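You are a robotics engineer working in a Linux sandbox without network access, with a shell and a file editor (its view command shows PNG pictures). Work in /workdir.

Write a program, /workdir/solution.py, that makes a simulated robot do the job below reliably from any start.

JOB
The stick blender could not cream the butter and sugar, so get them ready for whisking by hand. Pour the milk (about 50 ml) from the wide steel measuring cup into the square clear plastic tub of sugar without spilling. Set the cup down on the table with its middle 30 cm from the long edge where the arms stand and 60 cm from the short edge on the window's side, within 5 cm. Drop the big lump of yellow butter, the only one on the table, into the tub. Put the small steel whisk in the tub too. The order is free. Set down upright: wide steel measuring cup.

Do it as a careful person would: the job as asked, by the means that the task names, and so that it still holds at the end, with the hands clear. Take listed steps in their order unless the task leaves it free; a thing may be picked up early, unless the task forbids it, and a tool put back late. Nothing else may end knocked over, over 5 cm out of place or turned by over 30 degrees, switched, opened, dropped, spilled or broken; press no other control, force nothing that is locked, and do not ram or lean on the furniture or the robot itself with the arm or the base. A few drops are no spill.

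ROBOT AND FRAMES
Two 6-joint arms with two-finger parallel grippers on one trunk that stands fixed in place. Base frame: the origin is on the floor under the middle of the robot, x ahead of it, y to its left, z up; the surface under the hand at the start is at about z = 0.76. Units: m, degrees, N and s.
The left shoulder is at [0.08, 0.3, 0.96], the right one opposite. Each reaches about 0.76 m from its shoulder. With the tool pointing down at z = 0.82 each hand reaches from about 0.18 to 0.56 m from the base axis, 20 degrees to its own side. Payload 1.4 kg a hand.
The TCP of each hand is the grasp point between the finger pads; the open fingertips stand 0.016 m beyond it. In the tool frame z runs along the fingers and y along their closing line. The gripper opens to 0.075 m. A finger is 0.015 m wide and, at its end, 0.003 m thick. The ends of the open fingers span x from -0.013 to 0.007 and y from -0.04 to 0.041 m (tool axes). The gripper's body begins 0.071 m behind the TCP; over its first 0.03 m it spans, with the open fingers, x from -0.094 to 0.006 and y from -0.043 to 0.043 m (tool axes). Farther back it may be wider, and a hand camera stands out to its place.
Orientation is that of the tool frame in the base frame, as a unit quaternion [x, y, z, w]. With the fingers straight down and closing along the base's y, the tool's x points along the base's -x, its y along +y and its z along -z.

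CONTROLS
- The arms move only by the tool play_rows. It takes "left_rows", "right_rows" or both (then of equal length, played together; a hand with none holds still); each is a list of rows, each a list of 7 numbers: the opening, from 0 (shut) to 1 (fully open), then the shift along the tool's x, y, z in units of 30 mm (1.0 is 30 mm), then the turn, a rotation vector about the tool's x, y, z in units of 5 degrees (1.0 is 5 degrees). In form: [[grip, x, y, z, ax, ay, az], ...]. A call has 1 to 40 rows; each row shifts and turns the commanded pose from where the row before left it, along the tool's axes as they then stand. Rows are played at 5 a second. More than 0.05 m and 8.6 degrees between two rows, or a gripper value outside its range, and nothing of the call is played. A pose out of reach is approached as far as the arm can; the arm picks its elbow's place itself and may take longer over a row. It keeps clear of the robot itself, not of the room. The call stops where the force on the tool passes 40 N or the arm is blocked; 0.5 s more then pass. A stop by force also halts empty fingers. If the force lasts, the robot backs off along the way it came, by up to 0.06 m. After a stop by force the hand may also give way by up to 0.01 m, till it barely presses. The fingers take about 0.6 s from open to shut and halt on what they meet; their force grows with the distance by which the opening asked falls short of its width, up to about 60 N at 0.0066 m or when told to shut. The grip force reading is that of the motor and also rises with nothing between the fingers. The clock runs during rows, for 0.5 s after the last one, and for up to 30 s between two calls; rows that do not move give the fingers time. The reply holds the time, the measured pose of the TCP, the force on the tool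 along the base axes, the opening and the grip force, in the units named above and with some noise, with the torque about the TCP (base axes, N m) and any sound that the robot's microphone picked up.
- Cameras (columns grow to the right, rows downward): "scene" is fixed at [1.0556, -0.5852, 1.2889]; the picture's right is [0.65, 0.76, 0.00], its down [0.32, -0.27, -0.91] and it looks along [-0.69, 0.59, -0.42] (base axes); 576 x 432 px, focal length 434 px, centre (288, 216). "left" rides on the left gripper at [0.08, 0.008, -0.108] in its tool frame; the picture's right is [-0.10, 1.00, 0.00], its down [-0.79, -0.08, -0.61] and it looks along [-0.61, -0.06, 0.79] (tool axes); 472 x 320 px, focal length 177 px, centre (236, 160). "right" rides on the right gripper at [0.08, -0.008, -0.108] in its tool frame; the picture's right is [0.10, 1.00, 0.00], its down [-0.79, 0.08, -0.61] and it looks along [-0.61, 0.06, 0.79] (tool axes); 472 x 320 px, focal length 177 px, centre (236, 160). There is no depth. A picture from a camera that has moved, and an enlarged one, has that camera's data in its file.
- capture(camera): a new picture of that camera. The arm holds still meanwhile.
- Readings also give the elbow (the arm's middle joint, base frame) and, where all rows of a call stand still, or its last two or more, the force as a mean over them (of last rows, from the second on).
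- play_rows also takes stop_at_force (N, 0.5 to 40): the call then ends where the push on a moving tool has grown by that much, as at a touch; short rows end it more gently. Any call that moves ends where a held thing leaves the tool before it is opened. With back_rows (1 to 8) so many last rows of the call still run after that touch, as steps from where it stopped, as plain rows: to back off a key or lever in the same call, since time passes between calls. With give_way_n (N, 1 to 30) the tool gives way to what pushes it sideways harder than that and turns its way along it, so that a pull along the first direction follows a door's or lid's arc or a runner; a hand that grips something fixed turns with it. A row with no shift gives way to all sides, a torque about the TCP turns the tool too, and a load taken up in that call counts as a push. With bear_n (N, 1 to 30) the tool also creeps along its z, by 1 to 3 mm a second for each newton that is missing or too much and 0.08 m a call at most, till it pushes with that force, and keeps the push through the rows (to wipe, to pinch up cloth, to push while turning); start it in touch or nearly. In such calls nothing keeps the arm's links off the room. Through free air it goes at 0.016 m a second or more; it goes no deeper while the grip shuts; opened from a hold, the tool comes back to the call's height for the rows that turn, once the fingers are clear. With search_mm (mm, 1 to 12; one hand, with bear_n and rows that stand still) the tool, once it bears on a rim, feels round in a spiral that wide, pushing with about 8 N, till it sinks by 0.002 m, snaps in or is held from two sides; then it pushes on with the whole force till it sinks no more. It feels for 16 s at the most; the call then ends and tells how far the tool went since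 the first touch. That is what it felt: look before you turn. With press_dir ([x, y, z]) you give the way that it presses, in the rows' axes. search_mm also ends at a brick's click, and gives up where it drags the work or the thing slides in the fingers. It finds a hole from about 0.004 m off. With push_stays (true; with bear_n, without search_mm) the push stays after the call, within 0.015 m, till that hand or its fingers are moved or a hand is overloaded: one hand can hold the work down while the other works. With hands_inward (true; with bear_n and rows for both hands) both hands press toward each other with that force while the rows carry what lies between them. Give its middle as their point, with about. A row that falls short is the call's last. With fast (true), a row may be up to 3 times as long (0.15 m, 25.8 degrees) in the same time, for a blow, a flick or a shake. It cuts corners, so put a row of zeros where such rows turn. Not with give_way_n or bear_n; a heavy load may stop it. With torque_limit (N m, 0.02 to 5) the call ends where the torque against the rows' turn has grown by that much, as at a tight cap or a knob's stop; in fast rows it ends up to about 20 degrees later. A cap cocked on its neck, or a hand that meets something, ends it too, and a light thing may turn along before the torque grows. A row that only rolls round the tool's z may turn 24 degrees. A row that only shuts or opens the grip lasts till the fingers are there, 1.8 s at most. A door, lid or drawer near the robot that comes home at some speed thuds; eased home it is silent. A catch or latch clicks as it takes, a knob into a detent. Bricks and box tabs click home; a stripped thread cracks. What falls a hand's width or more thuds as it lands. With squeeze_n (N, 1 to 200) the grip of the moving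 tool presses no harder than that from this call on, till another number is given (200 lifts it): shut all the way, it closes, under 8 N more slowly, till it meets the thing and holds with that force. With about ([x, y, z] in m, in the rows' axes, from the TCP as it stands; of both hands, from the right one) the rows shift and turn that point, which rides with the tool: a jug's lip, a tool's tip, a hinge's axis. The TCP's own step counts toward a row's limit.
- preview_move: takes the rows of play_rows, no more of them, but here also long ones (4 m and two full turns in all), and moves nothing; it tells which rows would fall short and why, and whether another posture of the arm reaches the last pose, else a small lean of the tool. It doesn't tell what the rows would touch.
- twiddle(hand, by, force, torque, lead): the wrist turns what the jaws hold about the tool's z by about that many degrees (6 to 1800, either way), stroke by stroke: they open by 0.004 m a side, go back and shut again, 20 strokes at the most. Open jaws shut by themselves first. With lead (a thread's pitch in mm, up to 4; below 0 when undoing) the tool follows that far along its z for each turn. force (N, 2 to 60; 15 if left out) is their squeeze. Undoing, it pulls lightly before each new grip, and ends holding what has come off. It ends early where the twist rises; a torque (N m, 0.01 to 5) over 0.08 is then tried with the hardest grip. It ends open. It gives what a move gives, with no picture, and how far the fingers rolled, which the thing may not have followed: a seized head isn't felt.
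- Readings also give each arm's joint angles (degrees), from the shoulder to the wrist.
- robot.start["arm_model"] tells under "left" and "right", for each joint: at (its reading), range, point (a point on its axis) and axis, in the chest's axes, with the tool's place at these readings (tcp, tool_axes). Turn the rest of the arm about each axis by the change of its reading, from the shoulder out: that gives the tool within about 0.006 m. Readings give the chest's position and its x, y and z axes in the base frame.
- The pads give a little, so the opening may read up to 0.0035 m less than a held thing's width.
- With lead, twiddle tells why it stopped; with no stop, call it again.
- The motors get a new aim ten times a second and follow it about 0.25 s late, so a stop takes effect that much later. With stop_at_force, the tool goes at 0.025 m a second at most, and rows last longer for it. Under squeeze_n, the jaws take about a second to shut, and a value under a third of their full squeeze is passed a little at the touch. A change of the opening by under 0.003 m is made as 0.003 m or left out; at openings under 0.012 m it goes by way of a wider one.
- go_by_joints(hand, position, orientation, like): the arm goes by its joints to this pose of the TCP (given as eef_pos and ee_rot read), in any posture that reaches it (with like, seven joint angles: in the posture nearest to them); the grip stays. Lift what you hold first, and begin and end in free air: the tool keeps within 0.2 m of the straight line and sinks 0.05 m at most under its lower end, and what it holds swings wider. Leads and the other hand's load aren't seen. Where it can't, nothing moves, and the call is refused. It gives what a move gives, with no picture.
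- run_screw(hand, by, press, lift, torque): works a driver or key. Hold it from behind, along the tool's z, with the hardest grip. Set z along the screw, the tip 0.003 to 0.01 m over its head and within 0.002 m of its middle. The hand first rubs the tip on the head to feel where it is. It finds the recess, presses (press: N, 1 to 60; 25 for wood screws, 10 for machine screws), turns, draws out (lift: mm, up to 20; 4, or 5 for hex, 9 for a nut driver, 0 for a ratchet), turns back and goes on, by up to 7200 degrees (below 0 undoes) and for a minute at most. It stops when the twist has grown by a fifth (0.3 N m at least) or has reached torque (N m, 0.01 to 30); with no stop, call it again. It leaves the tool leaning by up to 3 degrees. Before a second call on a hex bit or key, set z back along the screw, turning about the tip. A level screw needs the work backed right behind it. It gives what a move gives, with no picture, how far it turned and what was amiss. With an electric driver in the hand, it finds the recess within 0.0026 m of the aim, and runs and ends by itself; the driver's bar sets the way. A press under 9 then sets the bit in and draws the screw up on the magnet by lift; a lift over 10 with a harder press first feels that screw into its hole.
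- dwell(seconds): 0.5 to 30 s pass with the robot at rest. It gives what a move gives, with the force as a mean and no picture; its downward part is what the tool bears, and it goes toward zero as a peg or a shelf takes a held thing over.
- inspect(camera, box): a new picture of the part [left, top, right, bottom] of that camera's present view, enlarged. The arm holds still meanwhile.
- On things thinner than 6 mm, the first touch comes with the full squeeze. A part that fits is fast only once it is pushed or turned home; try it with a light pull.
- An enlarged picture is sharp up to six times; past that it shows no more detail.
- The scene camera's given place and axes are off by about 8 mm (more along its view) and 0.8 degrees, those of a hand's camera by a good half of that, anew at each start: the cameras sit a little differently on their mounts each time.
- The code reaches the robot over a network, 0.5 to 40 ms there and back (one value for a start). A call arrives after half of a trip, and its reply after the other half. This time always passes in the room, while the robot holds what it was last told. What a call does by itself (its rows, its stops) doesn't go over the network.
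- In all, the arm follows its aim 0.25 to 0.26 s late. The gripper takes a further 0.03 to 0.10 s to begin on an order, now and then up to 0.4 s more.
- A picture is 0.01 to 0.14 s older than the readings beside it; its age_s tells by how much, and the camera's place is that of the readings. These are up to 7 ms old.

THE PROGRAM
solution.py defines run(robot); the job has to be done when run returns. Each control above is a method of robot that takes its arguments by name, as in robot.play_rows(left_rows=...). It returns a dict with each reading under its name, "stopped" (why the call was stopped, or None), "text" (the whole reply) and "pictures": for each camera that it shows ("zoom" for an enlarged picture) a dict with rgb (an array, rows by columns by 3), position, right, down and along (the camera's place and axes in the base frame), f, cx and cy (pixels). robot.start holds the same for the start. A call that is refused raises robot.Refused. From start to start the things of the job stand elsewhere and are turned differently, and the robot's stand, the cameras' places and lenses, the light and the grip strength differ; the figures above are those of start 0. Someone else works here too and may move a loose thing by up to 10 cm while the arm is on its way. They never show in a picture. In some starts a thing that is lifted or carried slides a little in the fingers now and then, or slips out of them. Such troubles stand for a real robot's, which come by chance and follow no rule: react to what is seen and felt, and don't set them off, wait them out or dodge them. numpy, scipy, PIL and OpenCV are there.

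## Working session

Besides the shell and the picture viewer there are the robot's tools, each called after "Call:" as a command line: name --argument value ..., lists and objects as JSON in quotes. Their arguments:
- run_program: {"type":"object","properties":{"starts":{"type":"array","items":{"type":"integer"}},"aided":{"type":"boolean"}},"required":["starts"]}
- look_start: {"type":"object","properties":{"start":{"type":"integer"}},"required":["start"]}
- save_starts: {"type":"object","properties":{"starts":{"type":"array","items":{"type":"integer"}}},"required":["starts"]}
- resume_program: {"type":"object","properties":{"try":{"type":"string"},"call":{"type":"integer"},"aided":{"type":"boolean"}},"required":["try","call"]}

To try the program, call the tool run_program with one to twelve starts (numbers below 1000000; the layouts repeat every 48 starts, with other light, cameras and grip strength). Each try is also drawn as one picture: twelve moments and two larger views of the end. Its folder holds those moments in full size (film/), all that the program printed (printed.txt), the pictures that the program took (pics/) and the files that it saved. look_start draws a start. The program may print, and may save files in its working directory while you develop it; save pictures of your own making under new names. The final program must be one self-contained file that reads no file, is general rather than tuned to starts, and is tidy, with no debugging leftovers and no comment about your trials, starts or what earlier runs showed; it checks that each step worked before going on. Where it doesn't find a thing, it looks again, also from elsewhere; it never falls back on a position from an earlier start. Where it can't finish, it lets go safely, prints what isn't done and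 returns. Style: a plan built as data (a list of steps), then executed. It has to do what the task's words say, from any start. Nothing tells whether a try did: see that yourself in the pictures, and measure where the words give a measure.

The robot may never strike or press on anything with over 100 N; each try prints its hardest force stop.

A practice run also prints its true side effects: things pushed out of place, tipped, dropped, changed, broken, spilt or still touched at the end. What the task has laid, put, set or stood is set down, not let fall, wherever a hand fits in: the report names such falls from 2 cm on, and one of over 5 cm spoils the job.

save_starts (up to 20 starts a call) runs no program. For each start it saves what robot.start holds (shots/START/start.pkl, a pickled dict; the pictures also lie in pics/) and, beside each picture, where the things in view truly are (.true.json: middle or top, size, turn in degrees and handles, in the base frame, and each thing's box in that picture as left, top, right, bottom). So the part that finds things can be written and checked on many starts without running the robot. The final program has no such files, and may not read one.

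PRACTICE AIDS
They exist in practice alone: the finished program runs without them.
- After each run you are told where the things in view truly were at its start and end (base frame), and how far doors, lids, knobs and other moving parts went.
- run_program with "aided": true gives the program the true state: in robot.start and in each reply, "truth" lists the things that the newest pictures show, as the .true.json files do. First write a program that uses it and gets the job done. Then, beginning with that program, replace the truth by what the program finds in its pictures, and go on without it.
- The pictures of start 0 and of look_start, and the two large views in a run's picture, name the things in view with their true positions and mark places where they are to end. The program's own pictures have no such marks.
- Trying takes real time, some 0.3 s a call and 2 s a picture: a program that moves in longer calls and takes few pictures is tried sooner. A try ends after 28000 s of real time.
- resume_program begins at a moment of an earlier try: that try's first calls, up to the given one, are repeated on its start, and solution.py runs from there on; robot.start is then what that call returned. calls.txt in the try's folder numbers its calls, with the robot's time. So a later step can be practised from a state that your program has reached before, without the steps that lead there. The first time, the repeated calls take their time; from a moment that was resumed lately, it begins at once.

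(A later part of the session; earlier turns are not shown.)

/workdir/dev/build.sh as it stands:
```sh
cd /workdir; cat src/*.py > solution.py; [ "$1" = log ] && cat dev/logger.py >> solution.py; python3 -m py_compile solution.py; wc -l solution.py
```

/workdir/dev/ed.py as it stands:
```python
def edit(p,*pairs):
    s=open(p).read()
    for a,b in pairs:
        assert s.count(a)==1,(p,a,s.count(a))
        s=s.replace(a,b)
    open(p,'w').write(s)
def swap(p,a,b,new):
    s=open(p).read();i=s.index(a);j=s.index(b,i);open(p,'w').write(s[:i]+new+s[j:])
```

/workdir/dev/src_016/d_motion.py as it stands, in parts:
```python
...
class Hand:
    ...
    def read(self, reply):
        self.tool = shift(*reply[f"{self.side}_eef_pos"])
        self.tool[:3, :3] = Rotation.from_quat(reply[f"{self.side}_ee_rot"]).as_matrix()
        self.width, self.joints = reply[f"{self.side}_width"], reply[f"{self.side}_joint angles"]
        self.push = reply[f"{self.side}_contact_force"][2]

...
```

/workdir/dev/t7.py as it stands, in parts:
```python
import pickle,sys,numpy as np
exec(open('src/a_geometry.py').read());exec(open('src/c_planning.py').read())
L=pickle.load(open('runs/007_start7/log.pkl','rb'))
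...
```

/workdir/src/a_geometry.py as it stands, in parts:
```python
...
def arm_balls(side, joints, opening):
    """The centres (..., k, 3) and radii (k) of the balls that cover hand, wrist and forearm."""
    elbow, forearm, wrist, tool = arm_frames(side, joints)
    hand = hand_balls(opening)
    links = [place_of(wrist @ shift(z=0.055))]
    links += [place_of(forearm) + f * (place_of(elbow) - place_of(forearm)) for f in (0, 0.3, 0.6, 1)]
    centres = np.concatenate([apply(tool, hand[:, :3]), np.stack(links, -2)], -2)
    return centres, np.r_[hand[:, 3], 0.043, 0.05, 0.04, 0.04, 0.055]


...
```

```bash
cd /workdir; cat src/e_job.py | head -420
```

```text
# ---------------------------------------------------------------- the job

SQUEEZE = {"butter": 9, "cup": 55, "whisk": 55}
GRIP_WIDTHS = {"butter": (0.022, 0.068), "cup": (0.008, 0.066), "whisk": (0.008, 0.024)}
FULL_GRIP_ON_SLEEVE = 0.0155
ANYWHERE = on_table(0.5, 0.0), 0.7
MOST_SEARCHES = 5

# Where a hand looks from: x, y to its own side, z, azimuth to its own side, lean.
LOOKOUTS = [(0.28, 0.2, 1.0, 0, 4), (0.44, 0.16, 1.07, -10, 24)]
OTHER_LOOKOUTS = [(0.33, 0.06, 1.02, -35, 14), (0.48, 0.33, 1.02, -35, 30), (0.36, 0.42, 1.0, 10, 8)]
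# In the table's axes.
WINDOW_LOOKOUT = shift(0.36, 0.52, 1.05) @ pointing(25, 20)

Held = namedtuple("Held", "name hand pose opening")


def lookouts(side, table):
    sign = OUTWARD[side]
    return [shift(x, sign * y, z) @ pointing(sign * azimuth, lean) for x, y, z, azimuth, lean in table] + [PARK[side]]


def consensus(sightings, doubted):
    """The pose on which most cameras agree, from (camera, sighting) pairs, and whether they leave little doubt."""
    cameras = np.array([camera for camera, _ in sightings])
    poses = np.array([grounded(seen) for _, seen in sightings])
    fitted = np.array([place_of(seen.pose) for _, seen in sightings])
    ranges = np.array([np.linalg.norm(seen.eye - place_of(seen.pose)) for _, seen in sightings])
    merits = np.array([seen.score - 0.9 * seen.look.least for _, seen in sightings]) ** 2
    for place in doubted:
        merits[np.linalg.norm(place_of(poses) - place, axis=-1) < 0.05] /= 8
    agree = np.linalg.norm(place_of(poses)[:, None] - place_of(poses), axis=-1) < 0.08
    group = agree[np.argmax(agree @ merits)]
    weights = group * merits / np.where(cameras == "scene", 0.6, ranges) ** 2
    weights /= np.sqrt((1.0 * group) @ (cameras[:, None] == cameras)).clip(1)
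    yaw = yaw_of(poses[np.argmax(group * merits / ranges)])
    return on_table(*np.average(fitted, 0, weights)[:2], yaw), group.sum() > 1 and group @ merits > 0.1


class Job:
    def __init__(self, robot):
        self.robot = robot
        self.hands = {side: Hand(robot, side) for side in SIDES}
        self.eyes = Eyes(robot, self.hands)
        self.room = Room()
        self.held = None
        self.tub_seen = {}
        self.doubted = {name: [] for name in LOOKS}
        self.searches = dict.fromkeys(LOOKS, 0)
        self.dry_sugar = None
        self.poured = False

    # ---- getting about

    def go(self, hand, tool):
        load = load_of(self.held.name, self.held.pose) if self.held and self.held.hand is hand else None
        if max(gap(hand.aim, tool)) > 1e-3:
            way = free_way(self.room, hand.side, hand.aim, tool, max(hand.width, hand.opening), load=load)
            hand.move(way, BRISK if load is None else STEADY)

    def carry_level(self, end):
        name, hand, pose, _ = self.held
        ease, way = best_level_way(self.room, name, hand.side, pose, hand.aim @ inverse(pose), end)
        if ease <= -0.1:
            raise Trouble(f"no level way for the {name}")
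        hand.move(way, GENTLE)

    def park(self, *sides):
        for side in sides or SIDES:
            if not (self.held and self.held.hand.side == side):
                self.go(self.hands[side], PARK[side])

    def look_down_on(self, side, point, distance):
        """A picture of a point from above, or None where the hand can't get there."""
        tool = vantage(self.room, side, point, distance)
        if tool is None:
            return None
        self.park(OTHER[side])
        self.go(self.hands[side], tool)
        return self.eyes.view(side)

    # ---- finding

    def find(self, names):
        """Looks for things from several places, and from more while one is in doubt; returns the hands' views."""
        sightings, sure, views = {name: [] for name in names}, dict.fromkeys(names, False), []
        found = {name: pose for name, pose in self.room.things.items() if name not in names}

        def look_for_all(camera):
            view = self.eyes.view(camera)
            for name in names:
                seen = self.eyes.sight(camera, view, name, *ANYWHERE, tub=found.get("tub"))
                if seen:
                    sightings[name].append((camera, seen))
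                    found[name], sure[name] = consensus(sightings[name], self.doubted[name])
            view.cached.clear()
            return view

        for table in (LOOKOUTS, OTHER_LOOKOUTS):
            for side in sorted(SIDES, key=lambda side: -gap(self.hands[side].aim, PARK[side])[0]):
                for tool in lookouts(side, table):
                    self.go(self.hands[side], tool)
                    views.append(look_for_all(side))
            look_for_all("scene")
            if all(sure.values()):
                break
        self.room.things.update(found)
        return views

    def find_again(self, name):
        self.searches[name] += 1
        if self.searches[name] <= MOST_SEARCHES:
            self.find([name])
        if self.searches[name] > MOST_SEARCHES or name not in self.room.things:
            raise Trouble(f"the {name} was not found where a hand can take it")

    def survey(self):
        room, views = self.room, self.find(list(LOOKS))
        if "tub" not in room.things:
            raise Trouble("the tub was not found")
        for camera in ("scene", *SIDES):
            seen = self.eyes.sight(camera, self.eyes.view(camera), "tub", room.things["tub"], 0.055)
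            if seen and (camera == "scene" or seen.score > 0.65):
                self.tub_seen[camera] = seen
        heading = table_heading(views)
        if heading is None:
            raise Trouble("the table's long edge was not found")
        room.axes = turn("z", heading)
        tools = between(room.axes @ WINDOW_LOOKOUT, PARK["left"], np.linspace(0, 1, 11))
        self.go(self.hands["left"], tools[np.argmax(room.ease("left", tools, FULL_OPENING) > ENOUGH)])
        views.append(self.eyes.view("left"))
        backs = [edge.place[0] for edge in near_edges(views, heading)]
        side = table_edge(views[-1], room.axes, (0.5, 0.5), (0, 1), 0.45, 0.35)
        if not backs or side is None:
            raise Trouble("the table's edges were not found")
        room.corner = np.array([np.median(backs), side.place[1]])
        room.clutter = Clutter(views, room)

    def measure_corner(self):
        """Takes the table's corner again from close by; what a wrong aim of the camera adds shrinks with the distance."""
        room, (x, y) = self.room, self.room.corner
        view = self.look_down_on("left", place_of(room.axes @ on_table(x + 0.02, y - 0.02)), 0.19)
        if view:
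            back = table_edge(view, room.axes, (x + 0.05, y - 0.1), (-1, 0), 0.1, 0.16)
            side = table_edge(view, room.axes, (x + 0.12, y - 0.05), (0, 1), 0.1, 0.2)
            if back:
                room.corner[0] += (back.place[0] - x) / 2
            if side:
                room.corner[1] += (side.place[1] - y) * 4 / 3

    def watchers(self):
        """The cameras that stand where they stood when they first saw the tub."""
        return [camera for camera in self.tub_seen if camera == "scene" or gap(self.hands[camera].aim, PARK[camera])[0] < 1e-3]

    def follow_tub(self):
        """Keeps the tub's pose up to date; returns whether it has moved."""
        steps, angles = [], []
        for camera in self.watchers():
            known, view = self.tub_seen[camera], self.eyes.view(camera)
            before = grounded(known)
            stayed = max([fit.score for fit in search(view, known.look, before, 0.007, 8, 1) if same_place(fit, known)], default=0)
            if stayed > 0.85 * known.score:
                return False
            seen = self.eyes.sight(camera, view, "tub", before, 0.14)
            if seen and seen.score > max(stayed + 0.05, 0.62 * known.score if camera == "scene" else 0.65):
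                if same_place(seen, known):
                    return False
                steps.append(place_of(grounded(seen)) - place_of(before))
                angles.append(wrap(yaw_of(seen.pose) - yaw_of(before), 90))
        if steps:
            agree = np.linalg.norm(steps - steps[0], axis=-1) < 0.04
            self.move_tub(np.average(steps, 0, agree), angles[0])
        return bool(steps)

    def move_tub(self, step, angle):
        def moved(pose):
            return shift(*step) @ pose @ turn("z", angle)

        self.room.things["tub"] = moved(self.room.things["tub"])
        self.tub_seen = {camera: seen._replace(pose=moved(grounded(seen))) for camera, seen in self.tub_seen.items()}
        self.room.butter_in_tub = None

    def require_tub_in_place(self):
        if self.follow_tub():
            raise Trouble("the tub has been moved")

    def views_of_tub(self):
        """For each camera that has it in sight, an enlarged picture of the tub and its place there."""
        self.follow_tub()
        views = {}
        for camera in self.watchers():
            known = self.tub_seen[camera]
            view = self.eyes.enlarge(camera, self.eyes.view(camera), place_of(known.pose) + [0, 0, 0.11], 0.15)
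            fits = search(view, known.look, known.pose, 0.007, 8, 1)
            if fits and fits[0].score > 0.6 * known.score:
                views[camera] = view, place_of(fits[0].pose)
        return views

    def views_into_tub(self):
        """The like from above the tub, by the first hand that gets there."""
        tub = self.room.things["tub"]
        for side in sorted(SIDES, key=lambda side: -OUTWARD[side] * tub[1, 3]):
            view = self.look_down_on(side, place_of(tub) + [0, 0, TUB_HEIGHT / 2], 0.3)
            seen = view and self.eyes.sight(side, view, "tub", tub, 0.05)
            if seen:
                return {side: (view, place_of(seen.pose))}
        return {}

    # ---- taking and setting down

    def take(self, name, use):
        """Ends with the thing held in a way that serves its use."""
        checked = None
        for _ in range(8):
            if self.held:
                side, pose = self.held.hand.side, self.held.pose
                if self.held.name == name and use_ease(self.room, use, side, pose) > ENOUGH / 4:
                    return
                self.put_aside()
            if name not in self.room.things:
                self.find_again(name)
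            grip = plan_grip(self.room, name, use, ENOUGH) or plan_grip(self.room, name, use, ENOUGH / 4)
            if grip is None:
                self.make_room(name)
                continue
            hand = self.hands[grip.side]
            self.park(OTHER[grip.side])
            seen = self.look_at(hand, name, grip.hold)
            if seen is None:
                continue
            thing = self.close_in(hand, name, grip.hold, seen, checked is not None and gap(checked, seen.pose)[0] < 0.01)
            checked = seen.pose
            if thing is not None and self.grasp(hand, name, grip.hold, thing):
                if grip.relay is None:
                    return
                self.set_down(grip.relay)
        raise Trouble(f"the {name} could not be taken")

    def make_room(self, name):
        """Where no grasp is to be had: moves the whisk off if it lies in the way, or else looks again."""
        things = self.room.things
        if name != "whisk" and "whisk" in things and not stands_free(self.room, "whisk", things["whisk"]):
            self.take("whisk", None)
            self.put_aside()
            return
        before = things[name]
        self.doubted[name].append(place_of(before))
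        self.find_again(name)
        if gap(before, things[name])[0] < 0.03 and not self.room.clutter.leave_out(self.room):
            raise Trouble(f"no hand can take the {name} where it is")

    def look_at(self, hand, name, hold):
        """Sights a thing with the hand turned as for the grasp; None if the grasp has to be planned anew."""
        hand.opening = hold.opening
        for _ in range(3):
            expected = self.room.things[name]
            self.go(hand, look_pose(name, expected, hold.pose))
            seen = self.eyes.sight(hand.side, self.eyes.view(hand.side), name, expected, 0.17)
            if seen is None:
                self.doubted[name].append(place_of(self.room.things.pop(name)))
                return None
            if not self.can_grasp(hand, name, hold, seen.pose):
                return None
            distance, angle = gap(expected, self.room.things[name])
            if distance < 0.03 and angle < 15:
                return seen
        return None

    def can_grasp(self, hand, name, hold, thing):
        """Notes where a thing has been seen; returns whether the hold can be had there."""
        self.room.things[name] = lying(thing)
        return grasp_ease(self.room, hand.side, name, lying(thing)[None], hold)[0] > 0

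    def close_in(self, hand, name, hold, seen, trusted):
        """Sights the thing again from just before the grasp; returns its pose, or None if it has gone."""
        start, thing = hand.aim, grounded(seen) if name == "whisk" else seen.pose
        near = thing @ hold.pose @ shift(z=-0.045)
        hand.move([near], STEADY)
        hand.settle(near)
        view = self.eyes.view(hand.side)
        fit = next(iter(search(view, seen.look, thing, 0.015, 6, 3)), seen._replace(score=0))
        rivals = [rival.score for rival in search(view, seen.look, thing, 0.13) if gap(rival.pose, fit.pose)[0] > 0.03]
        stayed = fit.score > max(0.65 * seen.score, max(rivals, default=0) - 0.03) and gap(fit.pose, thing)[0] < 0.03
        if stayed:
            thing = grounded(fit) if name == "whisk" else fit.pose
        if trusted or stayed and self.can_grasp(hand, name, hold, thing):
            return thing
        hand.move([start], STEADY)
        return None

    def grasp(self, hand, name, hold, thing):
        """Grasps and lifts a thing; returns whether it is in the hand."""
        tool, feel = thing @ hold.pose, 0.012 * (name == "whisk")
        hand.move([tool @ shift(z=-0.035)], GENTLE)
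        hand.settle(tool @ shift(z=-0.035))
        lag = shift(*(place_of(hand.aim) - place_of(hand.tool)))
        if not hand.follow([shift(z=feel / 2) @ lag @ tool], CREEP, stop_at_force=15):
            if feel:
                hand.touch_down(tool[2, 3] - feel)
            else:
                with suppress(Trouble):
                    hand.settle(tool, within=0.004, stop_at_force=15)
        hand.set_fingers(0, squeeze_n=SQUEEZE[name])
        if name == "cup" and hand.width < FULL_GRIP_ON_SLEEVE:
            hand.set_fingers(hold.opening)
            tool = shift(z=-0.009) @ tool
            hand.follow([shift(z=-0.009) @ hand.aim], CREEP, stop_at_force=15)
            hand.set_fingers(0)
        least, most = GRIP_WIDTHS[name]
        if least < hand.width < most and gap(hand.tool, tool)[0] < 0.025:
            low = hand.tool
            self.held = Held(name, hand, inverse(lying(thing)) @ low, hold.opening)
            if not hand.follow([shift(z=LIFT[name]) @ low], CREEP) and hand.width > least:
                del self.room.things[name]
                return True
            if hand.width > least:
                hand.touch_down(low[2, 3])
        self.let_go(hand, hold.opening)
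        return False

    def let_go(self, hand, opening, back=0.07):
        hand.set_fingers(opening)
        self.held = None
        hand.follow([hand.aim @ shift(z=-back)], GENTLE)

    def lower(self, tool, doubt):
        """Lowers the held thing till it bears, which is due at a tool pose, give or take the doubt."""
        name, hand = self.held[:2]
        lag = place_of(hand.aim) - place_of(hand.tool)
        hand.move([shift(lag[0], lag[1], doubt) @ tool], CREEP)
        hand.touch_down(tool[2, 3] - 0.015)
        if hand.width < GRIP_WIDTHS[name][0]:
            raise Trouble(f"the {name} slipped out")

    def set_down(self, spot):
        name, hand, pose, opening = self.held
        above = shift(z=LIFT[name] - 0.008) @ spot
        if name == "cup" or is_level(hand.aim @ inverse(pose)):
            self.carry_level(above)
        else:
            self.go(hand, above @ pose)
        hand.settle(above @ pose, within=0.004)
        self.lower(spot @ pose, 0.008)
        self.room.things[name] = spot
        self.let_go(hand, opening)

    def put_aside(self):
        """Sets the held thing down on the nearest free spot."""
        name, hand, pose, opening = self.held
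        now = hand.aim @ inverse(pose)
        spots = free_spots(self.room, name, lying(now))
        ease = grasp_ease(self.room, hand.side, name, spots, Hold(pose, 1, opening, False))
        effort = np.linalg.norm(place_of(spots) - place_of(now), axis=-1) + np.abs(wrap(yaw_of(spots) - yaw_of(now))) / 1000
        for spot in spots[[k for k in np.argsort(effort - np.minimum(ease, 0.6)) if ease[k] > 0][:40]]:
            if not is_level(now) or best_level_way(self.room, name, hand.side, pose, now, spot)[0] > ENOUGH / 4:
                return self.set_down(spot)
        raise Trouble(f"there is no room to set the {name} down")

    def recover(self):
        """After a mishap: if the held thing is gone, the hand opens and the thing is looked for anew."""
        if self.held:
            name, hand = self.held[:2]
            hand.set_fingers(0)
            if hand.width < GRIP_WIDTHS[name][0]:
                hand.set_fingers(self.held.opening)
                self.held = None
                hand.follow([shift(z=0.05) @ hand.aim], GENTLE)

    # ---- at the tub

    def choose(self, use):
        self.follow_tub()
        ease, *choice = USES[use](self.room, self.held.hand.side, self.held.pose)
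        if ease <= 0:
            raise Trouble(f"the {self.held.name} can't be brought to the tub in this hold")
        return choice

    def drop_butter(self):
        hand = self.held.hand
        tool, = self.choose("drop")
        self.go(hand, shift(z=0.04) @ tool)
        self.require_tub_in_place()
        hand.move([tool], GENTLE)
        hand.settle(tool, within=0.004)
        self.require_tub_in_place()
        hand.set_fingers(min(hand.width + 0.025, FULL_OPENING))
        self.held = None
        hand.move([shift(z=0.04) @ tool], GENTLE)
        self.park()

    def pour_milk(self):
        _, hand, pose, _ = self.held
        handle, lip = self.choose("pour")
        self.dry_sugar = self.dry_sugar or self.sugar_whiteness()
        tub = self.room.things["tub"]
        rise = rise_over(self.room, hand.side, "cup", pour_poses(tub, handle, lip, 0) @ pose)

        def tilted(tilt):
            return shift(z=np.interp(tilt, [0, 40], [rise, 0])) @ pour_poses(tub, handle, lip, tilt) @ pose

        self.carry_level(tilted(0) @ inverse(pose))
        hand.settle(tilted(0), within=0.004)
        self.require_tub_in_place()
        tilt = 0
        try:
            for further in (15, 50, 85, FULL_TILT):
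                lag = shift(*(place_of(hand.aim) - place_of(tilted(tilt))))
                hand.move(lag @ tilted(np.linspace(tilt, further, 8)), CREEP)
                tilt = further
                hand.settle(tilted(tilt), within=0.008)
            self.robot.dwell(seconds=3)
            self.poured = True
        finally:
            hand.follow(tilted(np.linspace(tilt, 0, 20)), STEADY)

    def stand_cup(self):
        ease, spot = best_stand(self.room, self.held.hand.side, self.held.pose)
        if ease <= 0:
```

```bash
cd /workdir; sed -n 420,600p src/e_job.py; cat src/d_motion.py
```

```text
        if ease <= 0:
            raise Trouble("the cup can't be brought to its place in this hold")
        self.set_down(spot)

    def insert_whisk(self):
        _, hand, pose, _ = self.held
        tool, = self.choose("insert")
        middle = over_middle(self.room, tool, pose)
        above = shift(z=rise_over(self.room, hand.side, "whisk", middle)) @ middle
        self.go(hand, above)
        hand.settle(above, within=0.004)
        self.require_tub_in_place()
        try:
            hand.move([shift(z=ENTRY) @ middle], GENTLE)
            hand.settle(shift(z=ENTRY) @ middle, within=0.004)
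            self.require_tub_in_place()
            self.lower(tool, 0.035)
        except Trouble:
            # It may have been turned in the fingers, so it is to be grasped anew.
            hand.follow([above], GENTLE)
            self.recover()
            self.follow_tub()
            self.clear_hands()
            raise
        self.let_go(hand, 0.04, 0.035)
        hand.follow([shift(z=0.05) @ hand.aim, above], GENTLE)
        self.room.things["whisk in the tub"] = self.room.things["tub"]
        self.park()

    # ---- checks

    def knows_the_table(self):
        return self.room.corner is not None and bool(self.tub_seen)

    def butter_is_in_tub(self):
        """Whether the cameras agree on a yellow spot low in the tub, or else one shows from above."""
        spots = np.transpose(mesh(np.arange(-0.03, 0.031, 0.005), np.arange(-0.03, 0.031, 0.005), [0.035, 0.045]))
        for views in (self.views_of_tub, self.views_into_tub):
            shown = [view.at(view.cue("yellow", 2), place + spots) for view, place in views().values()]
            evidence = np.mean(shown or [0], 0)
            if evidence.max() > 0.6:
                self.room.butter_in_tub = place_of(self.room.things["tub"]) + np.average(spots, 0, evidence ** 6)
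                return True
        return False

    def sugar_whiteness(self):
        """For each camera that has the sugar in sight, how bright it is beside the table round the tub."""
        sugar = np.concatenate([rounded_square(0.04, z, 40)[0] for z in (0.006, 0.012, 0.02)])
        table = rounded_square(0.08, 0, 80)[0]
        return {camera: np.percentile(view.at(view.rgb[..., 1], place + sugar), 60)
                / (np.median(view.at(view.rgb[..., 1], place + table)) + 1)
                for camera, (view, place) in self.views_of_tub().items()
                if view.at(view.cue("pale", 2) * view.free, place + sugar).mean() > 0.55}

    def milk_is_in_tub(self):
        """Whether the cup has been turned right over above the tub and the sugar, where it is in sight, has turned white."""
        if not self.poured:
            return False
        now = self.sugar_whiteness()
        gains = [now[camera] / dry for camera, dry in self.dry_sugar.items() if camera in now]
        return not gains or max(gains) > 1.08

    def cup_is_at_goal(self):
        if self.held and self.held.name == "cup":
            return False
        goal = self.room.goal()
        for side in SIDES:
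            view = self.look_down_on(side, place_of(goal) + [0, 0, CUP_HEIGHT], 0.26)
            seen = view and self.eyes.sight(side, view, "cup", goal, 0.15)
            if seen:
                cup = self.room.things["cup"] = lying(seen.pose)
                return gap(cup @ shift(x=0.01), goal)[0] < 0.04
        return False

    def whisk_is_in_tub(self):
        """Whether the cameras agree on a whisk that stands in the tub and leans on its rim."""
        x, y, z, azimuth, lean = mesh(*[np.arange(-0.024, 0.025, 0.008)] * 2, [0.04, 0.06, 0.08],
                                      np.arange(0, 360, 10), np.arange(10, 46, 5))
        poses = shift(x, y, z) @ turn("z", azimuth) @ turn("y", 94.4 - lean) @ shift(*-WHISK_BULB)
        scores = [agreement(view, LEANING_WHISK, shift(*place) @ poses, 0.003) for view, place in self.views_of_tub().values()]
        if scores and np.mean(scores, 0).max() > LEANING_WHISK.least:
            return True
        self.room.things.pop("whisk in the tub", None)
        return False

    def hands_are_clear(self):
        return self.held is None and all(gap(hand.tool, PARK[side])[0] < 0.05 for side, hand in self.hands.items())

    def clear_hands(self):
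        if self.held:
            self.put_aside()
        self.park()


# ---------------------------------------------------------------- the plan

Step = namedtuple("Step", "what actions check vital", defaults=[False])
PLAN = [
    Step("find the things and the table's edges",
         [(Job.survey,), (Job.measure_corner,)], Job.knows_the_table, vital=True),
    Step("drop the butter into the tub",
         [(Job.take, "butter", "drop"), (Job.drop_butter,)], Job.butter_is_in_tub),
    Step("pour the milk into the tub",
         [(Job.take, "cup", "pour"), (Job.pour_milk,)], Job.milk_is_in_tub),
    Step("set the cup down at its place",
         [(Job.take, "cup", "stand"), (Job.stand_cup,)], Job.cup_is_at_goal),
    Step("put the whisk into the tub",
         [(Job.take, "whisk", "insert"), (Job.insert_whisk,)], Job.whisk_is_in_tub),
    Step("take the hands clear",
         [(Job.clear_hands,)], Job.hands_are_clear),
]
ATTEMPTS = 4


def carry_out(job, step):
    """Does a step till its check holds; returns whether it does."""
    for _ in range(ATTEMPTS):
        try:
            try:
                for action, *arguments in step.actions:
                    action(job, *arguments)
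            except Trouble as trouble:
                print(f"{step.what}: {trouble}")
                job.recover()
                if job.held:
                    continue
                job.park()
            if step.check(job):
                return True
        except Trouble as trouble:
            print(f"{step.what}: {trouble}")
    return False


def run(robot):
    job, undone = Job(robot), []
    for index, step in enumerate(PLAN):
        if not carry_out(job, step):
            undone += PLAN[index:] if step.vital else [step]
            if step.vital:
                break
    for step in undone:
        print(f"Not done: {step.what}")
    if not undone:
        print("All done.")


# ---------------------------------------------------------------- moving

Pace = namedtuple("Pace", "step angle")
BRISK, STEADY, GENTLE, CREEP = Pace(0.04, 7.0), Pace(0.025, 5.0), Pace(0.014, 3.5), Pace(0.006, 2.0)


class Hand:
    """One arm with its gripper: what it was told (aim) and what it reads (tool, width, push from below)."""

    def __init__(self, robot, side):
        self.robot, self.side = robot, side
        self.read(robot.start)
        self.aim = self.tool
        self.opening = FULL_OPENING

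    def read(self, reply):
        self.tool = shift(*reply[f"{self.side}_eef_pos"])
        self.tool[:3, :3] = Rotation.from_quat(reply[f"{self.side}_ee_rot"]).as_matrix()
        self.width, self.joints = reply[f"{self.side}_width"], reply[f"{self.side}_joint angles"]
        self.push = reply[f"{self.side}_contact_force"][2]

    def play(self, poses, **options):
        """Plays one row for each pose; returns why the call fell short, or None."""
        rows = []
        for pose in poses:
            step = inverse(self.aim) @ pose
            spin = Rotation.from_matrix(step[:3, :3]).as_rotvec(degrees=True)
            rows.append([float(v) for v in (self.opening / FULL_OPENING, *place_of(step) / 0.03, *spin / 5)])
            self.aim = pose
        try:
            reply = self.robot.play_rows(**{f"{self.side}_rows": rows}, **options)
        except self.robot.Refused as refusal:
            self.rest()
            return str(refusal)
        self.read(reply)
        problem = reply["stopped"] or next((key for key in reply if "out of reach" in key), None)
        if reply["stopped"] and "force" in problem:
            self.aim = self.tool
        elif problem:
            self.rest()
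        return problem

    def rest(self):
        """Makes the pose at which the tool stands its commanded pose."""
        self.aim = self.tool
        orientation = Rotation.from_matrix(self.tool[:3, :3]).as_quat().tolist()
        with suppress(self.robot.Refused):
            self.read(self.robot.go_by_joints(hand=self.side, position=place_of(self.tool).tolist(),
                                              orientation=orientation, like=list(self.joints)))

    def follow(self, way, pace, **options):
        """Goes through the poses, starting and stopping softly; returns why it fell short, or None."""
        way = [self.aim, *way]
        lengths = [max(d / pace.step, a / pace.angle) + 1e-9 for d, a in map(gap, way, way[1:])]
        marks = np.r_[0, np.cumsum(lengths)]
        calls = int(marks[-1] / 35) + 1
        share = marks[-1] / calls
        count = int(share) + 3
        speeds = np.minimum(np.minimum(np.arange(1, count + 1), np.arange(count, 0, -1)) / 3, 1)
        for call in range(calls):
            at = np.interp(share * (call + np.cumsum(speeds) / speeds.sum()), marks, np.arange(len(way)))
            legs = np.minimum(at.astype(int), len(way) - 2)
            problem = self.play([between(way[k], way[k + 1], [t - k])[0] for k, t in zip(legs, at)], **options)
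            if problem:
                return problem
        return None

    def move(self, way, pace, **options):
        problem = self.follow(way, pace, **options)
        if problem:
            raise Trouble(f"the {self.side} hand stopped: {problem}")

    def settle(self, target, within=0.002, **options):
        """Makes up for the soft joints' lag."""
        for _ in range(2):
            miss = place_of(target) - place_of(self.tool)
            if not within < np.linalg.norm(miss) < 0.025:
                return
            self.move([shift(*miss) @ self.aim], CREEP, **options)

    def touch_down(self, lowest):
        """Sinks step by step till the tool bears on something or has come down to a height, and eases off."""
        free_lag, free_push = np.clip(self.tool[2, 3] - self.aim[2, 3], -0.005, 0.005), self.push
        extra = 0.0
        while (extra < 0.008 and self.push < free_push + 8
               and self.tool[2, 3] > lowest + 0.002 and self.aim[2, 3] > lowest - 0.02):
            if self.play([shift(z=-0.003) @ self.aim, shift(z=-0.007) @ self.aim], stop_at_force=15):
                return
            extra = self.tool[2, 3] - self.aim[2, 3] - free_lag
        if extra > 0.004:
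            self.play([shift(z=extra - 0.001) @ self.aim])

    def set_fingers(self, opening, **options):
        self.opening = opening
        self.play([self.aim] * 2, **options)
```

```bash
cd /workdir; cat dev/t67.py | head -70; cat dev/mockall.sh; ls; ls tries 2>/dev/null | tail -30; nproc
```

```text
exec(open('dev/lib.py').read())
ims=[];lab=[]
for run,idx in(('runs/018_start36',(58,60,158)),('runs/018_start132',(61,63,65)),('runs/018_start180',(63,66,69))):
    for i,n,k,o,S in walk(run):
        if i+1 in idx or i in idx and 0:
            q=np.array(o['left_joint angles']) if 'left_joint angles' in o else None
            tub=true_pose('tub',S['T']['tub']);J,sp=joints_for('left',S['tool']['left']);c,r=arm_balls('left',J,.066);d=tub_distance(tub,c)-r;b=d.argmin()
            print(run[9:],i,n,k['tag'][:16],'tcp',(place_of(S['tool']['left'])*1000).round(),'z',S['tool']['left'][:3,2].round(2).tolist(),'J',J.round(),'q',q,'near',b,len(d),round(d[b]*1000),(c[b]*1000).round())
        if n=='capture' and k['tag'].startswith(('measure_corner','look_down_on - measure','survey')) and k['camera']=='left' and i>38:
            v=View(o['pictures']['left']);im=v.rgb[...,::-1].astype('u1').copy();C=on_table(-.368,.693,45)
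            for t in np.arange(0,1.35,.02):
                for p in((0,-t,0),(min(t,.9),0,0)):
                    u,z=v.project(apply(C,[p])[0])
                    if z>.05: cv2.circle(im,tuple(np.clip(u,-999,9999).astype(int).tolist()),1,(0,255,0),-1)
            if 'survey' not in k['tag'] or i>=42: ims.append(im);lab.append(f'{run[9:]} {i}');print(i,k['tag'],'eye in table',(apply(inverse(C),[v.eye])[0]*1000).round(),joints_for('left',S['tool']['left'])[0].round())
ims+=[cv2.resize(cv2.imread(f),(472,354)) for f in sorted(glob.glob('runs/018_start180/film/*'))[6:9]]
mont(ims,3,'v/a.png',lab+['']*3)
cd /workdir; export OMP_NUM_THREADS=1 OPENBLAS_NUM_THREADS=1
(python3 dev/mock.py 'range(0,42)' $1 > v/m0.txt 2>&1 &  python3 dev/mock.py 'range(0,42)' $2 > v/m1.txt 2>&1; wait); cat v/m0.txt v/m1.txt | sed 's/"All done."/OK/; s/butter/b/g; s/whisk/w/g; s/"[^"]*tub has been moved"/TM/g' | grep '"\|UNREACH\|Error' | cut -c1-330 | head -6; cat v/m0.txt v/m1.txt | grep -c 'All done'
__pycache__
dev
pics
runs
shots
solution.py
src
start0
v
2
```

```bash
cd /workdir; grep -n "def table_edge" -A75 src/b_seeing.py
```

```text
326:def table_edge(view, axes, inside, outward, span, length):
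327-    """Where the table ends abreast of the camera, searched from a point on it, all in the given axes; None if no edge shows."""
328-    offsets, slants = np.arange(0, span, 0.002), np.radians(np.arange(-8, 8.1, 0.5))
329-    lengths = np.linspace(-length / 2, length / 2, 50)
330-    outward = np.array([*outward, 0.0])
331-    inside, along = np.array([*inside, TABLE]), np.cross([0, 0, 1], outward)
332-    points = inside + offsets[:, None, None, None] * outward + lengths[:, None] * (along + slants[:, None, None] * outward)
333-    colour = blurred(np.log(view.rgb + 20), 0.7)
334-    sides = [apply(axes, points + sign * 0.004 * outward) for sign in (1, -1)]
335-    step = np.linalg.norm(view.at(colour, sides[0]) - view.at(colour, sides[1]), axis=-1)
336-    seen = np.minimum(view.at(view.free, sides[0]), view.at(view.free, sides[1])) > 0.99
337-    ranked, count = np.sort(np.where(seen, step, 9), -1), seen.sum(-1)
338-    strength = np.take_along_axis(ranked, count[..., None] // 4, -1)[..., 0] * (count >= 25)
339-    profile = strength.max(-1)
340-    strong = np.flatnonzero(profile > max(0.13, 0.45 * profile.max()))
341-    if not len(strong):
342-        return None
343-    best = strong[0] + np.argmax(profile[strong[0]:strong[0] + 5])
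344-    slant, abreast = slants[np.argmax(strength[best])], (view.eye @ axes[:3, :3] - inside) @ along
345-    return Edge(inside + abreast * along + (offsets[best] + slant * abreast) * outward, -np.degrees(slant), profile[best])
346-
347-
348-def near_edges(views, heading):
349-    """What each view shows of the table's near edge, if the table lies at about that heading from the robot."""
350-    axes = turn("z", heading)
351-    edges = [table_edge(view, axes, (0.42, (view.eye + [0.1, 0, 0]) @ axes[:3, 1]), (-1, 0), 0.3, 0.4) for view in views]
352-    return [edge for edge in edges if edge]
353-
354-
355-def table_heading(views):
356-    """By how much the table is turned from the robot, or None; what the cameras' aim can't tell from square counts as square."""
357-    lines = [(heading + edge.slant, edge.place @ turn("z", edge.slant)[:3, 0], edge.strength)
358-             for heading in range(-48, 49, 12) for edge in near_edges(views, heading)]
359-    if not lines:
360-        return None
361-    headings, distances, strengths = np.array(lines).T
362-    agree = (np.abs(headings[:, None] - headings) < 8) & (np.abs(distances[:, None] - distances) < 0.06)
363-    heading = np.average(headings, weights=strengths * agree[np.argmax(agree @ strengths)])
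364-    return heading if abs(heading) > 6 else 0.0
365-
366-
367-class Clutter:
368-    """Whatever else stands on the table: the space through which no picture shows bare wood."""
369-    CELL, SHAPE = 0.01, (75, 160, 45)
370-
371-    def __init__(self, views, room):
372-        self.origin = room.axes @ on_table(0.2, -0.75)
373-        cells = apply(self.origin, self.CELL * np.moveaxis(np.indices(self.SHAPE), 0, -1))
374-        votes = np.where(cells[..., 2] > TABLE + 0.27, 9, 0).astype(np.float32)
375-        for view in views:
376-            bare = (view.cue("wood", 0) > 0.7) & (view.warmth > 0.3) & (view.cue("sheen", 0) < 0.4)
377-            bare &= view.cue("slopes", 0)[..., 2] < 0.075**2
378-            reach = int(0.013 * view.focal)
379-            bare = cv2.erode(bare.astype(np.float32), np.ones((2 * reach + 1,) * 2))
380-            evidence = (bare - 0.25) * view.free
381-            votes += [view.at(evidence, slab) for slab in cells]
382-            view.cached.clear()
383-        self.height = np.argmax(votes > 0.1, -1) * self.CELL
384-        self.ground, self.field = cells[:, :, 2].copy(), None
385-        self.leave_out(room)
386-
387-    def leave_out(self, room):
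388-        """Takes the job's own things out of the clutter; returns whether any of them was in it."""
389-        own = (room.from_edge(self.ground) < 0.02) | (room.thing_distance(self.ground) < 0.05)
390-        own |= np.linalg.norm(self.ground - place_of(room.things["tub"]), axis=-1) < 0.1
391-        changed = self.height[own].any()
392-        self.height = ndimage.grey_opening(self.height * ~own, 2)
393-        solid = (np.arange(self.SHAPE[2]) * self.CELL < self.height[..., None]) & (self.height[..., None] > 0.015)
394-        self.field = ndimage.distance_transform_edt(~solid).astype(np.float32) * self.CELL if solid.any() else None
395-        return changed
396-
397-    def distance(self, points):
398-        if self.field is None:
399-            return np.inf
400-        index = np.clip(np.round(apply(inverse(self.origin), points) / self.CELL).astype(int), 0, np.array(self.SHAPE) - 1)
401-        return self.field[index[..., 0], index[..., 1], index[..., 2]]
```

```bash
cd /workdir; cat > dev/p1.py <<'E'
exec(open('dev/ed.py').read())
edit('src/a_geometry.py',("np.r_[hand[:, 3], 0.043, 0.05, 0.04, 0.04, 0.055]","np.r_[hand[:, 3], 0.056, 0.05, 0.04, 0.04, 0.055]"))
E
python3 dev/p1.py; sh dev/build.sh; time sh dev/mockall.sh 0 1; grep '^36' v/m0.txt v/m1.txt | cut -c1-600; sed -n 1,200p dev/mock.py | cut -c1-220
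```

```text
1640 solution.py
13 robot 207s cpu 3s [8. 6.] b in; cup down; cup down; "put the w into the tub: the w can't be brought to the tub in this hold"; w down; w in; OK
20 robot 225s cpu 5s [10.  2.] b in; cup down; MOVED w; "put the w into the tub: the w can't be brought to the tub in this hold"; w down; MOVED w; w down; w in; OK
84
v/m0.txt:36 robot 196s cpu 2s [8. 6.] butter in; cup down; cup down; whisk in; "All done."
v/m1.txt:36 robot 196s cpu 2s [8. 6.] butter in; cup down; cup down; whisk in; "All done."
import sys,time,os,traceback
sys.path.insert(0,'/workdir/dev')
exec(open('dev/lib.py').read())
from reg import truth,corner
def real_clutter(run):
    vs=[];
    for i,n,k,o,S in walk(run):
        if n=='capture' and k['camera']!='scene' and re.match(r'(find|survey)',k['tag']):
            vs.append(View(o['pictures'][k['camera']],[c for s in SIDES for c in gripper_covers(S['tool'][s],S['width'][s])]));last=S
    r=Room();r.axes=shift();r.corner=last['corner'];r.things={k:true_pose(k,t) for k,t in last['T'].items()}
    return Clutter(vs,r),last['corner']
CL,CC=real_clutter(os.environ.get('CL','runs/008_start0'))
class Shifted:
    def __init__(s,c): s.d=np.r_[CC-c[:2],0]
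    def distance(s,p): return CL.distance(p@F.axes[:3,:3]+s.d)
    def leave_out(s,r): return False
class Fake:
    class Refused(Exception): pass
    def __init__(s,st,seed,disturb):
        T=truth(st);s.c=corner(T);s.rng=np.random.default_rng(seed)
        s.things={NAMES[n]:true_pose(NAMES[n],t) for n,t in T.items() if n in NAMES};s.h=float(os.environ.get('ROT',0))
        s.things={k:turn('z',s.h)@v for k,v in s.things.items()}
        if st==36: s.h=45;s.c=np.array([.23,.75,.76])
        s.axes=turn('z',s.h)
        s.tool={sd:shift(.398,.302*OUTWARD[sd],.885)@pointing(0,0) for sd in SIDES};s.w={sd:.075 for sd in SIDES};s.held={};s.t=0;s.log=[];s.disturb=disturb
        s.start=s.reply()
    def reply(s,stopped=None):
        o={'stopped':stopped}
        for sd in SIDES:
            o[sd+'_eef_pos']=place_of(s.tool[sd]).tolist();o[sd+'_ee_rot']=Rotation.from_matrix(s.tool[sd][:3,:3]).as_quat().tolist();o[sd+'_width']=s.w[sd];o[sd+'_joint angles']=[0]*7;o[sd+'_contact_force']=[0,0,0]
        return o
    def play_rows(s,left_rows=None,right_rows=None,**k):
        sd='left' if left_rows else 'right';rows=left_rows or right_rows;assert len(rows)<=40
        for r in rows:
            assert np.linalg.norm(r[1:4])*.03<=.05 and np.linalg.norm(r[4:])*5<=8.6,r
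            P=shift(*np.array(r[1:4])*.03);P[:3,:3]=Rotation.from_rotvec(np.array(r[4:])*5,degrees=True).as_matrix();n=s.tool[sd]@P;s.t+=.2
            if joints_for(sd,n)[1]<-3: s.log.append('UNREACH');return s.reply('out of reach')
            if 'stop_at_force' in k and sd in s.held and (n@inverse(s.held[sd][1]))[2,3]<TABLE-.002 and s.held[sd][0]=='cup': return s.reply('force')
            s.tool[sd]=n
            if sd in s.held: s.things[s.held[sd][0]]=n@inverse(s.held[sd][1])
        g=rows[-1][0]*.075;s.t+=.5
        if g==0 and sd not in s.held:
            s.w[sd]=0
            for nm in('butter','cup','whisk'):
                b=apply(s.things[nm],BALLS[nm][:,:3]);d=np.linalg.norm(b-place_of(s.tool[sd]),axis=1)
                if d.min()<.022: s.held[sd]=(nm,inverse(s.things[nm])@s.tool[sd]);s.w[sd]={'butter':.034,'whisk':.014}.get(nm,.0164 if d.argmin()>11 else .058)
        elif g>0:
            s.w[sd]=g
            if sd in s.held:
                nm=s.held.pop(sd)[0];P=s.things[nm]
                if gap(on_table(*place_of(P)[:2]),s.things['tub'])[0]<.06: s.things[nm]=shift(9,9,0);s.log.append(nm+' in')
                else: s.things[nm]=on_table(*place_of(P)[:2],yaw_of(P));s.log.append(f'{nm} down')
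        return s.reply()
    def go_by_joints(s,**k): return s.reply()
    def dwell(s,seconds): s.t+=seconds;return s.reply()
    def maybe_move(s,nm,p):
        if s.disturb and s.rng.random()<p:
            for _ in range(50):
                a=s.rng.uniform(0,6.28);P=shift(*s.rng.uniform(.04,.1)*np.array([np.cos(a),np.sin(a)]))@s.things[nm]@turn('z',s.rng.uniform(-20,20))
                r=Room();r.things={k:v for k,v in s.things.items() if k!=nm};r.clutter=Shifted(s.c);B=BALLS.get(nm,np.array([[0,0,.07,.075]]));c=apply(P,B[:,:3])
                if (r.distance(c)-B[:,3]).min()>.025 and (c@s.axes[:3,0]-B[:,3]).min()>s.c[0]+.01: s.things[nm]=P;s.log.append('MOVED '+nm);return
class FV:
    def __init__(s,e): s.eye=e;s.cached={}
def ev(me,camera,box=None):
    me.robot.t+=.3
    return FV(np.array([1.05,-.58,1.29]) if camera=='scene' else apply(me.hands[camera].tool,[CAMERA_IN_TOOL])[0])
def es(me,camera,view,name,around,radius,tub=None):
    R=me.robot;P=R.things[name]
    if gap(P,around)[0]>radius: return None
    return Sighting(shift(*R.rng.normal(0,.003,2))@P@turn('z',R.rng.normal(0,2)),.9,view.eye,LOOKS[name][0])
Eyes.view=ev;Eyes.sight=es
def search(view,look,around,radius,swing=180,count=4,height=None):
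    name=[n for n in LOOKS if any(look is l for l in LOOKS[n])][0];P=F.things[name]
    return [Sighting(P,.9,view.eye,look)] if gap(P,around)[0]<radius+.012 else []
def table_edge(view,axes,inside,outward,span,length): return Edge(F.c,0,1)
def table_heading(v): return F.h
Clutter=lambda v,r:Shifted(F.c)
Job.butter_is_in_tub=lambda j:'butter in' in F.log
Job.whisk_is_in_tub=lambda j:'whisk in' in F.log
Job.sugar_whiteness=lambda j:{'scene':1+j.poured}
PLAN[:]=[st._replace(check=getattr(Job,st.check.__name__)) for st in PLAN]
_ld=Job.look_down_on
def ld(j,*a):
    v=_ld(j,*a)
    if v is None: F.log.append('NOVANTAGE')
    return v
Job.look_down_on=ld
_db=Job.drop_butter
def db(j): _db(j);j.views_into_tub() or F.log.append('NOINTO')
Job.drop_butter=db
_ci=Job.close_in
def ci(j,hand,name,*a): F.maybe_move(name,.2);return _ci(j,hand,name,*a)
Job.close_in=ci
_ch=Job.choose
def ch(j,use): v=_ch(j,use);F.maybe_move('tub',.1);return v
Job.choose=ch
if __name__=='__main__':
  for st in eval(sys.argv[1]):
    F=Fake(st,st+int(sys.argv[2])*100,int(sys.argv[2]));t=time.time();out=[];pr=print;print=lambda *a:F.log.append('"'+' '.join(a)+'"')
    try: run(F)
    except Exception: F.log.append(' | '.join(traceback.format_exc().strip().split(chr(10))[-4:]))
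    print=pr;print(st,f'robot {F.t:.0f}s cpu {time.time()-t:.0f}s',(((place_of(F.things['cup'])@F.axes[:3,:3])[:2]-F.c[:2]-[.3,-.6])*1000).round(),'; '.join(F.log),flush=True)
real	1m54.421s
user	3m19.993s
sys	0m0.456s
```

```bash
cd /workdir; sh dev/build.sh; grep -c "logger\|open(" solution.py
```

```text
1640 solution.py
0
```

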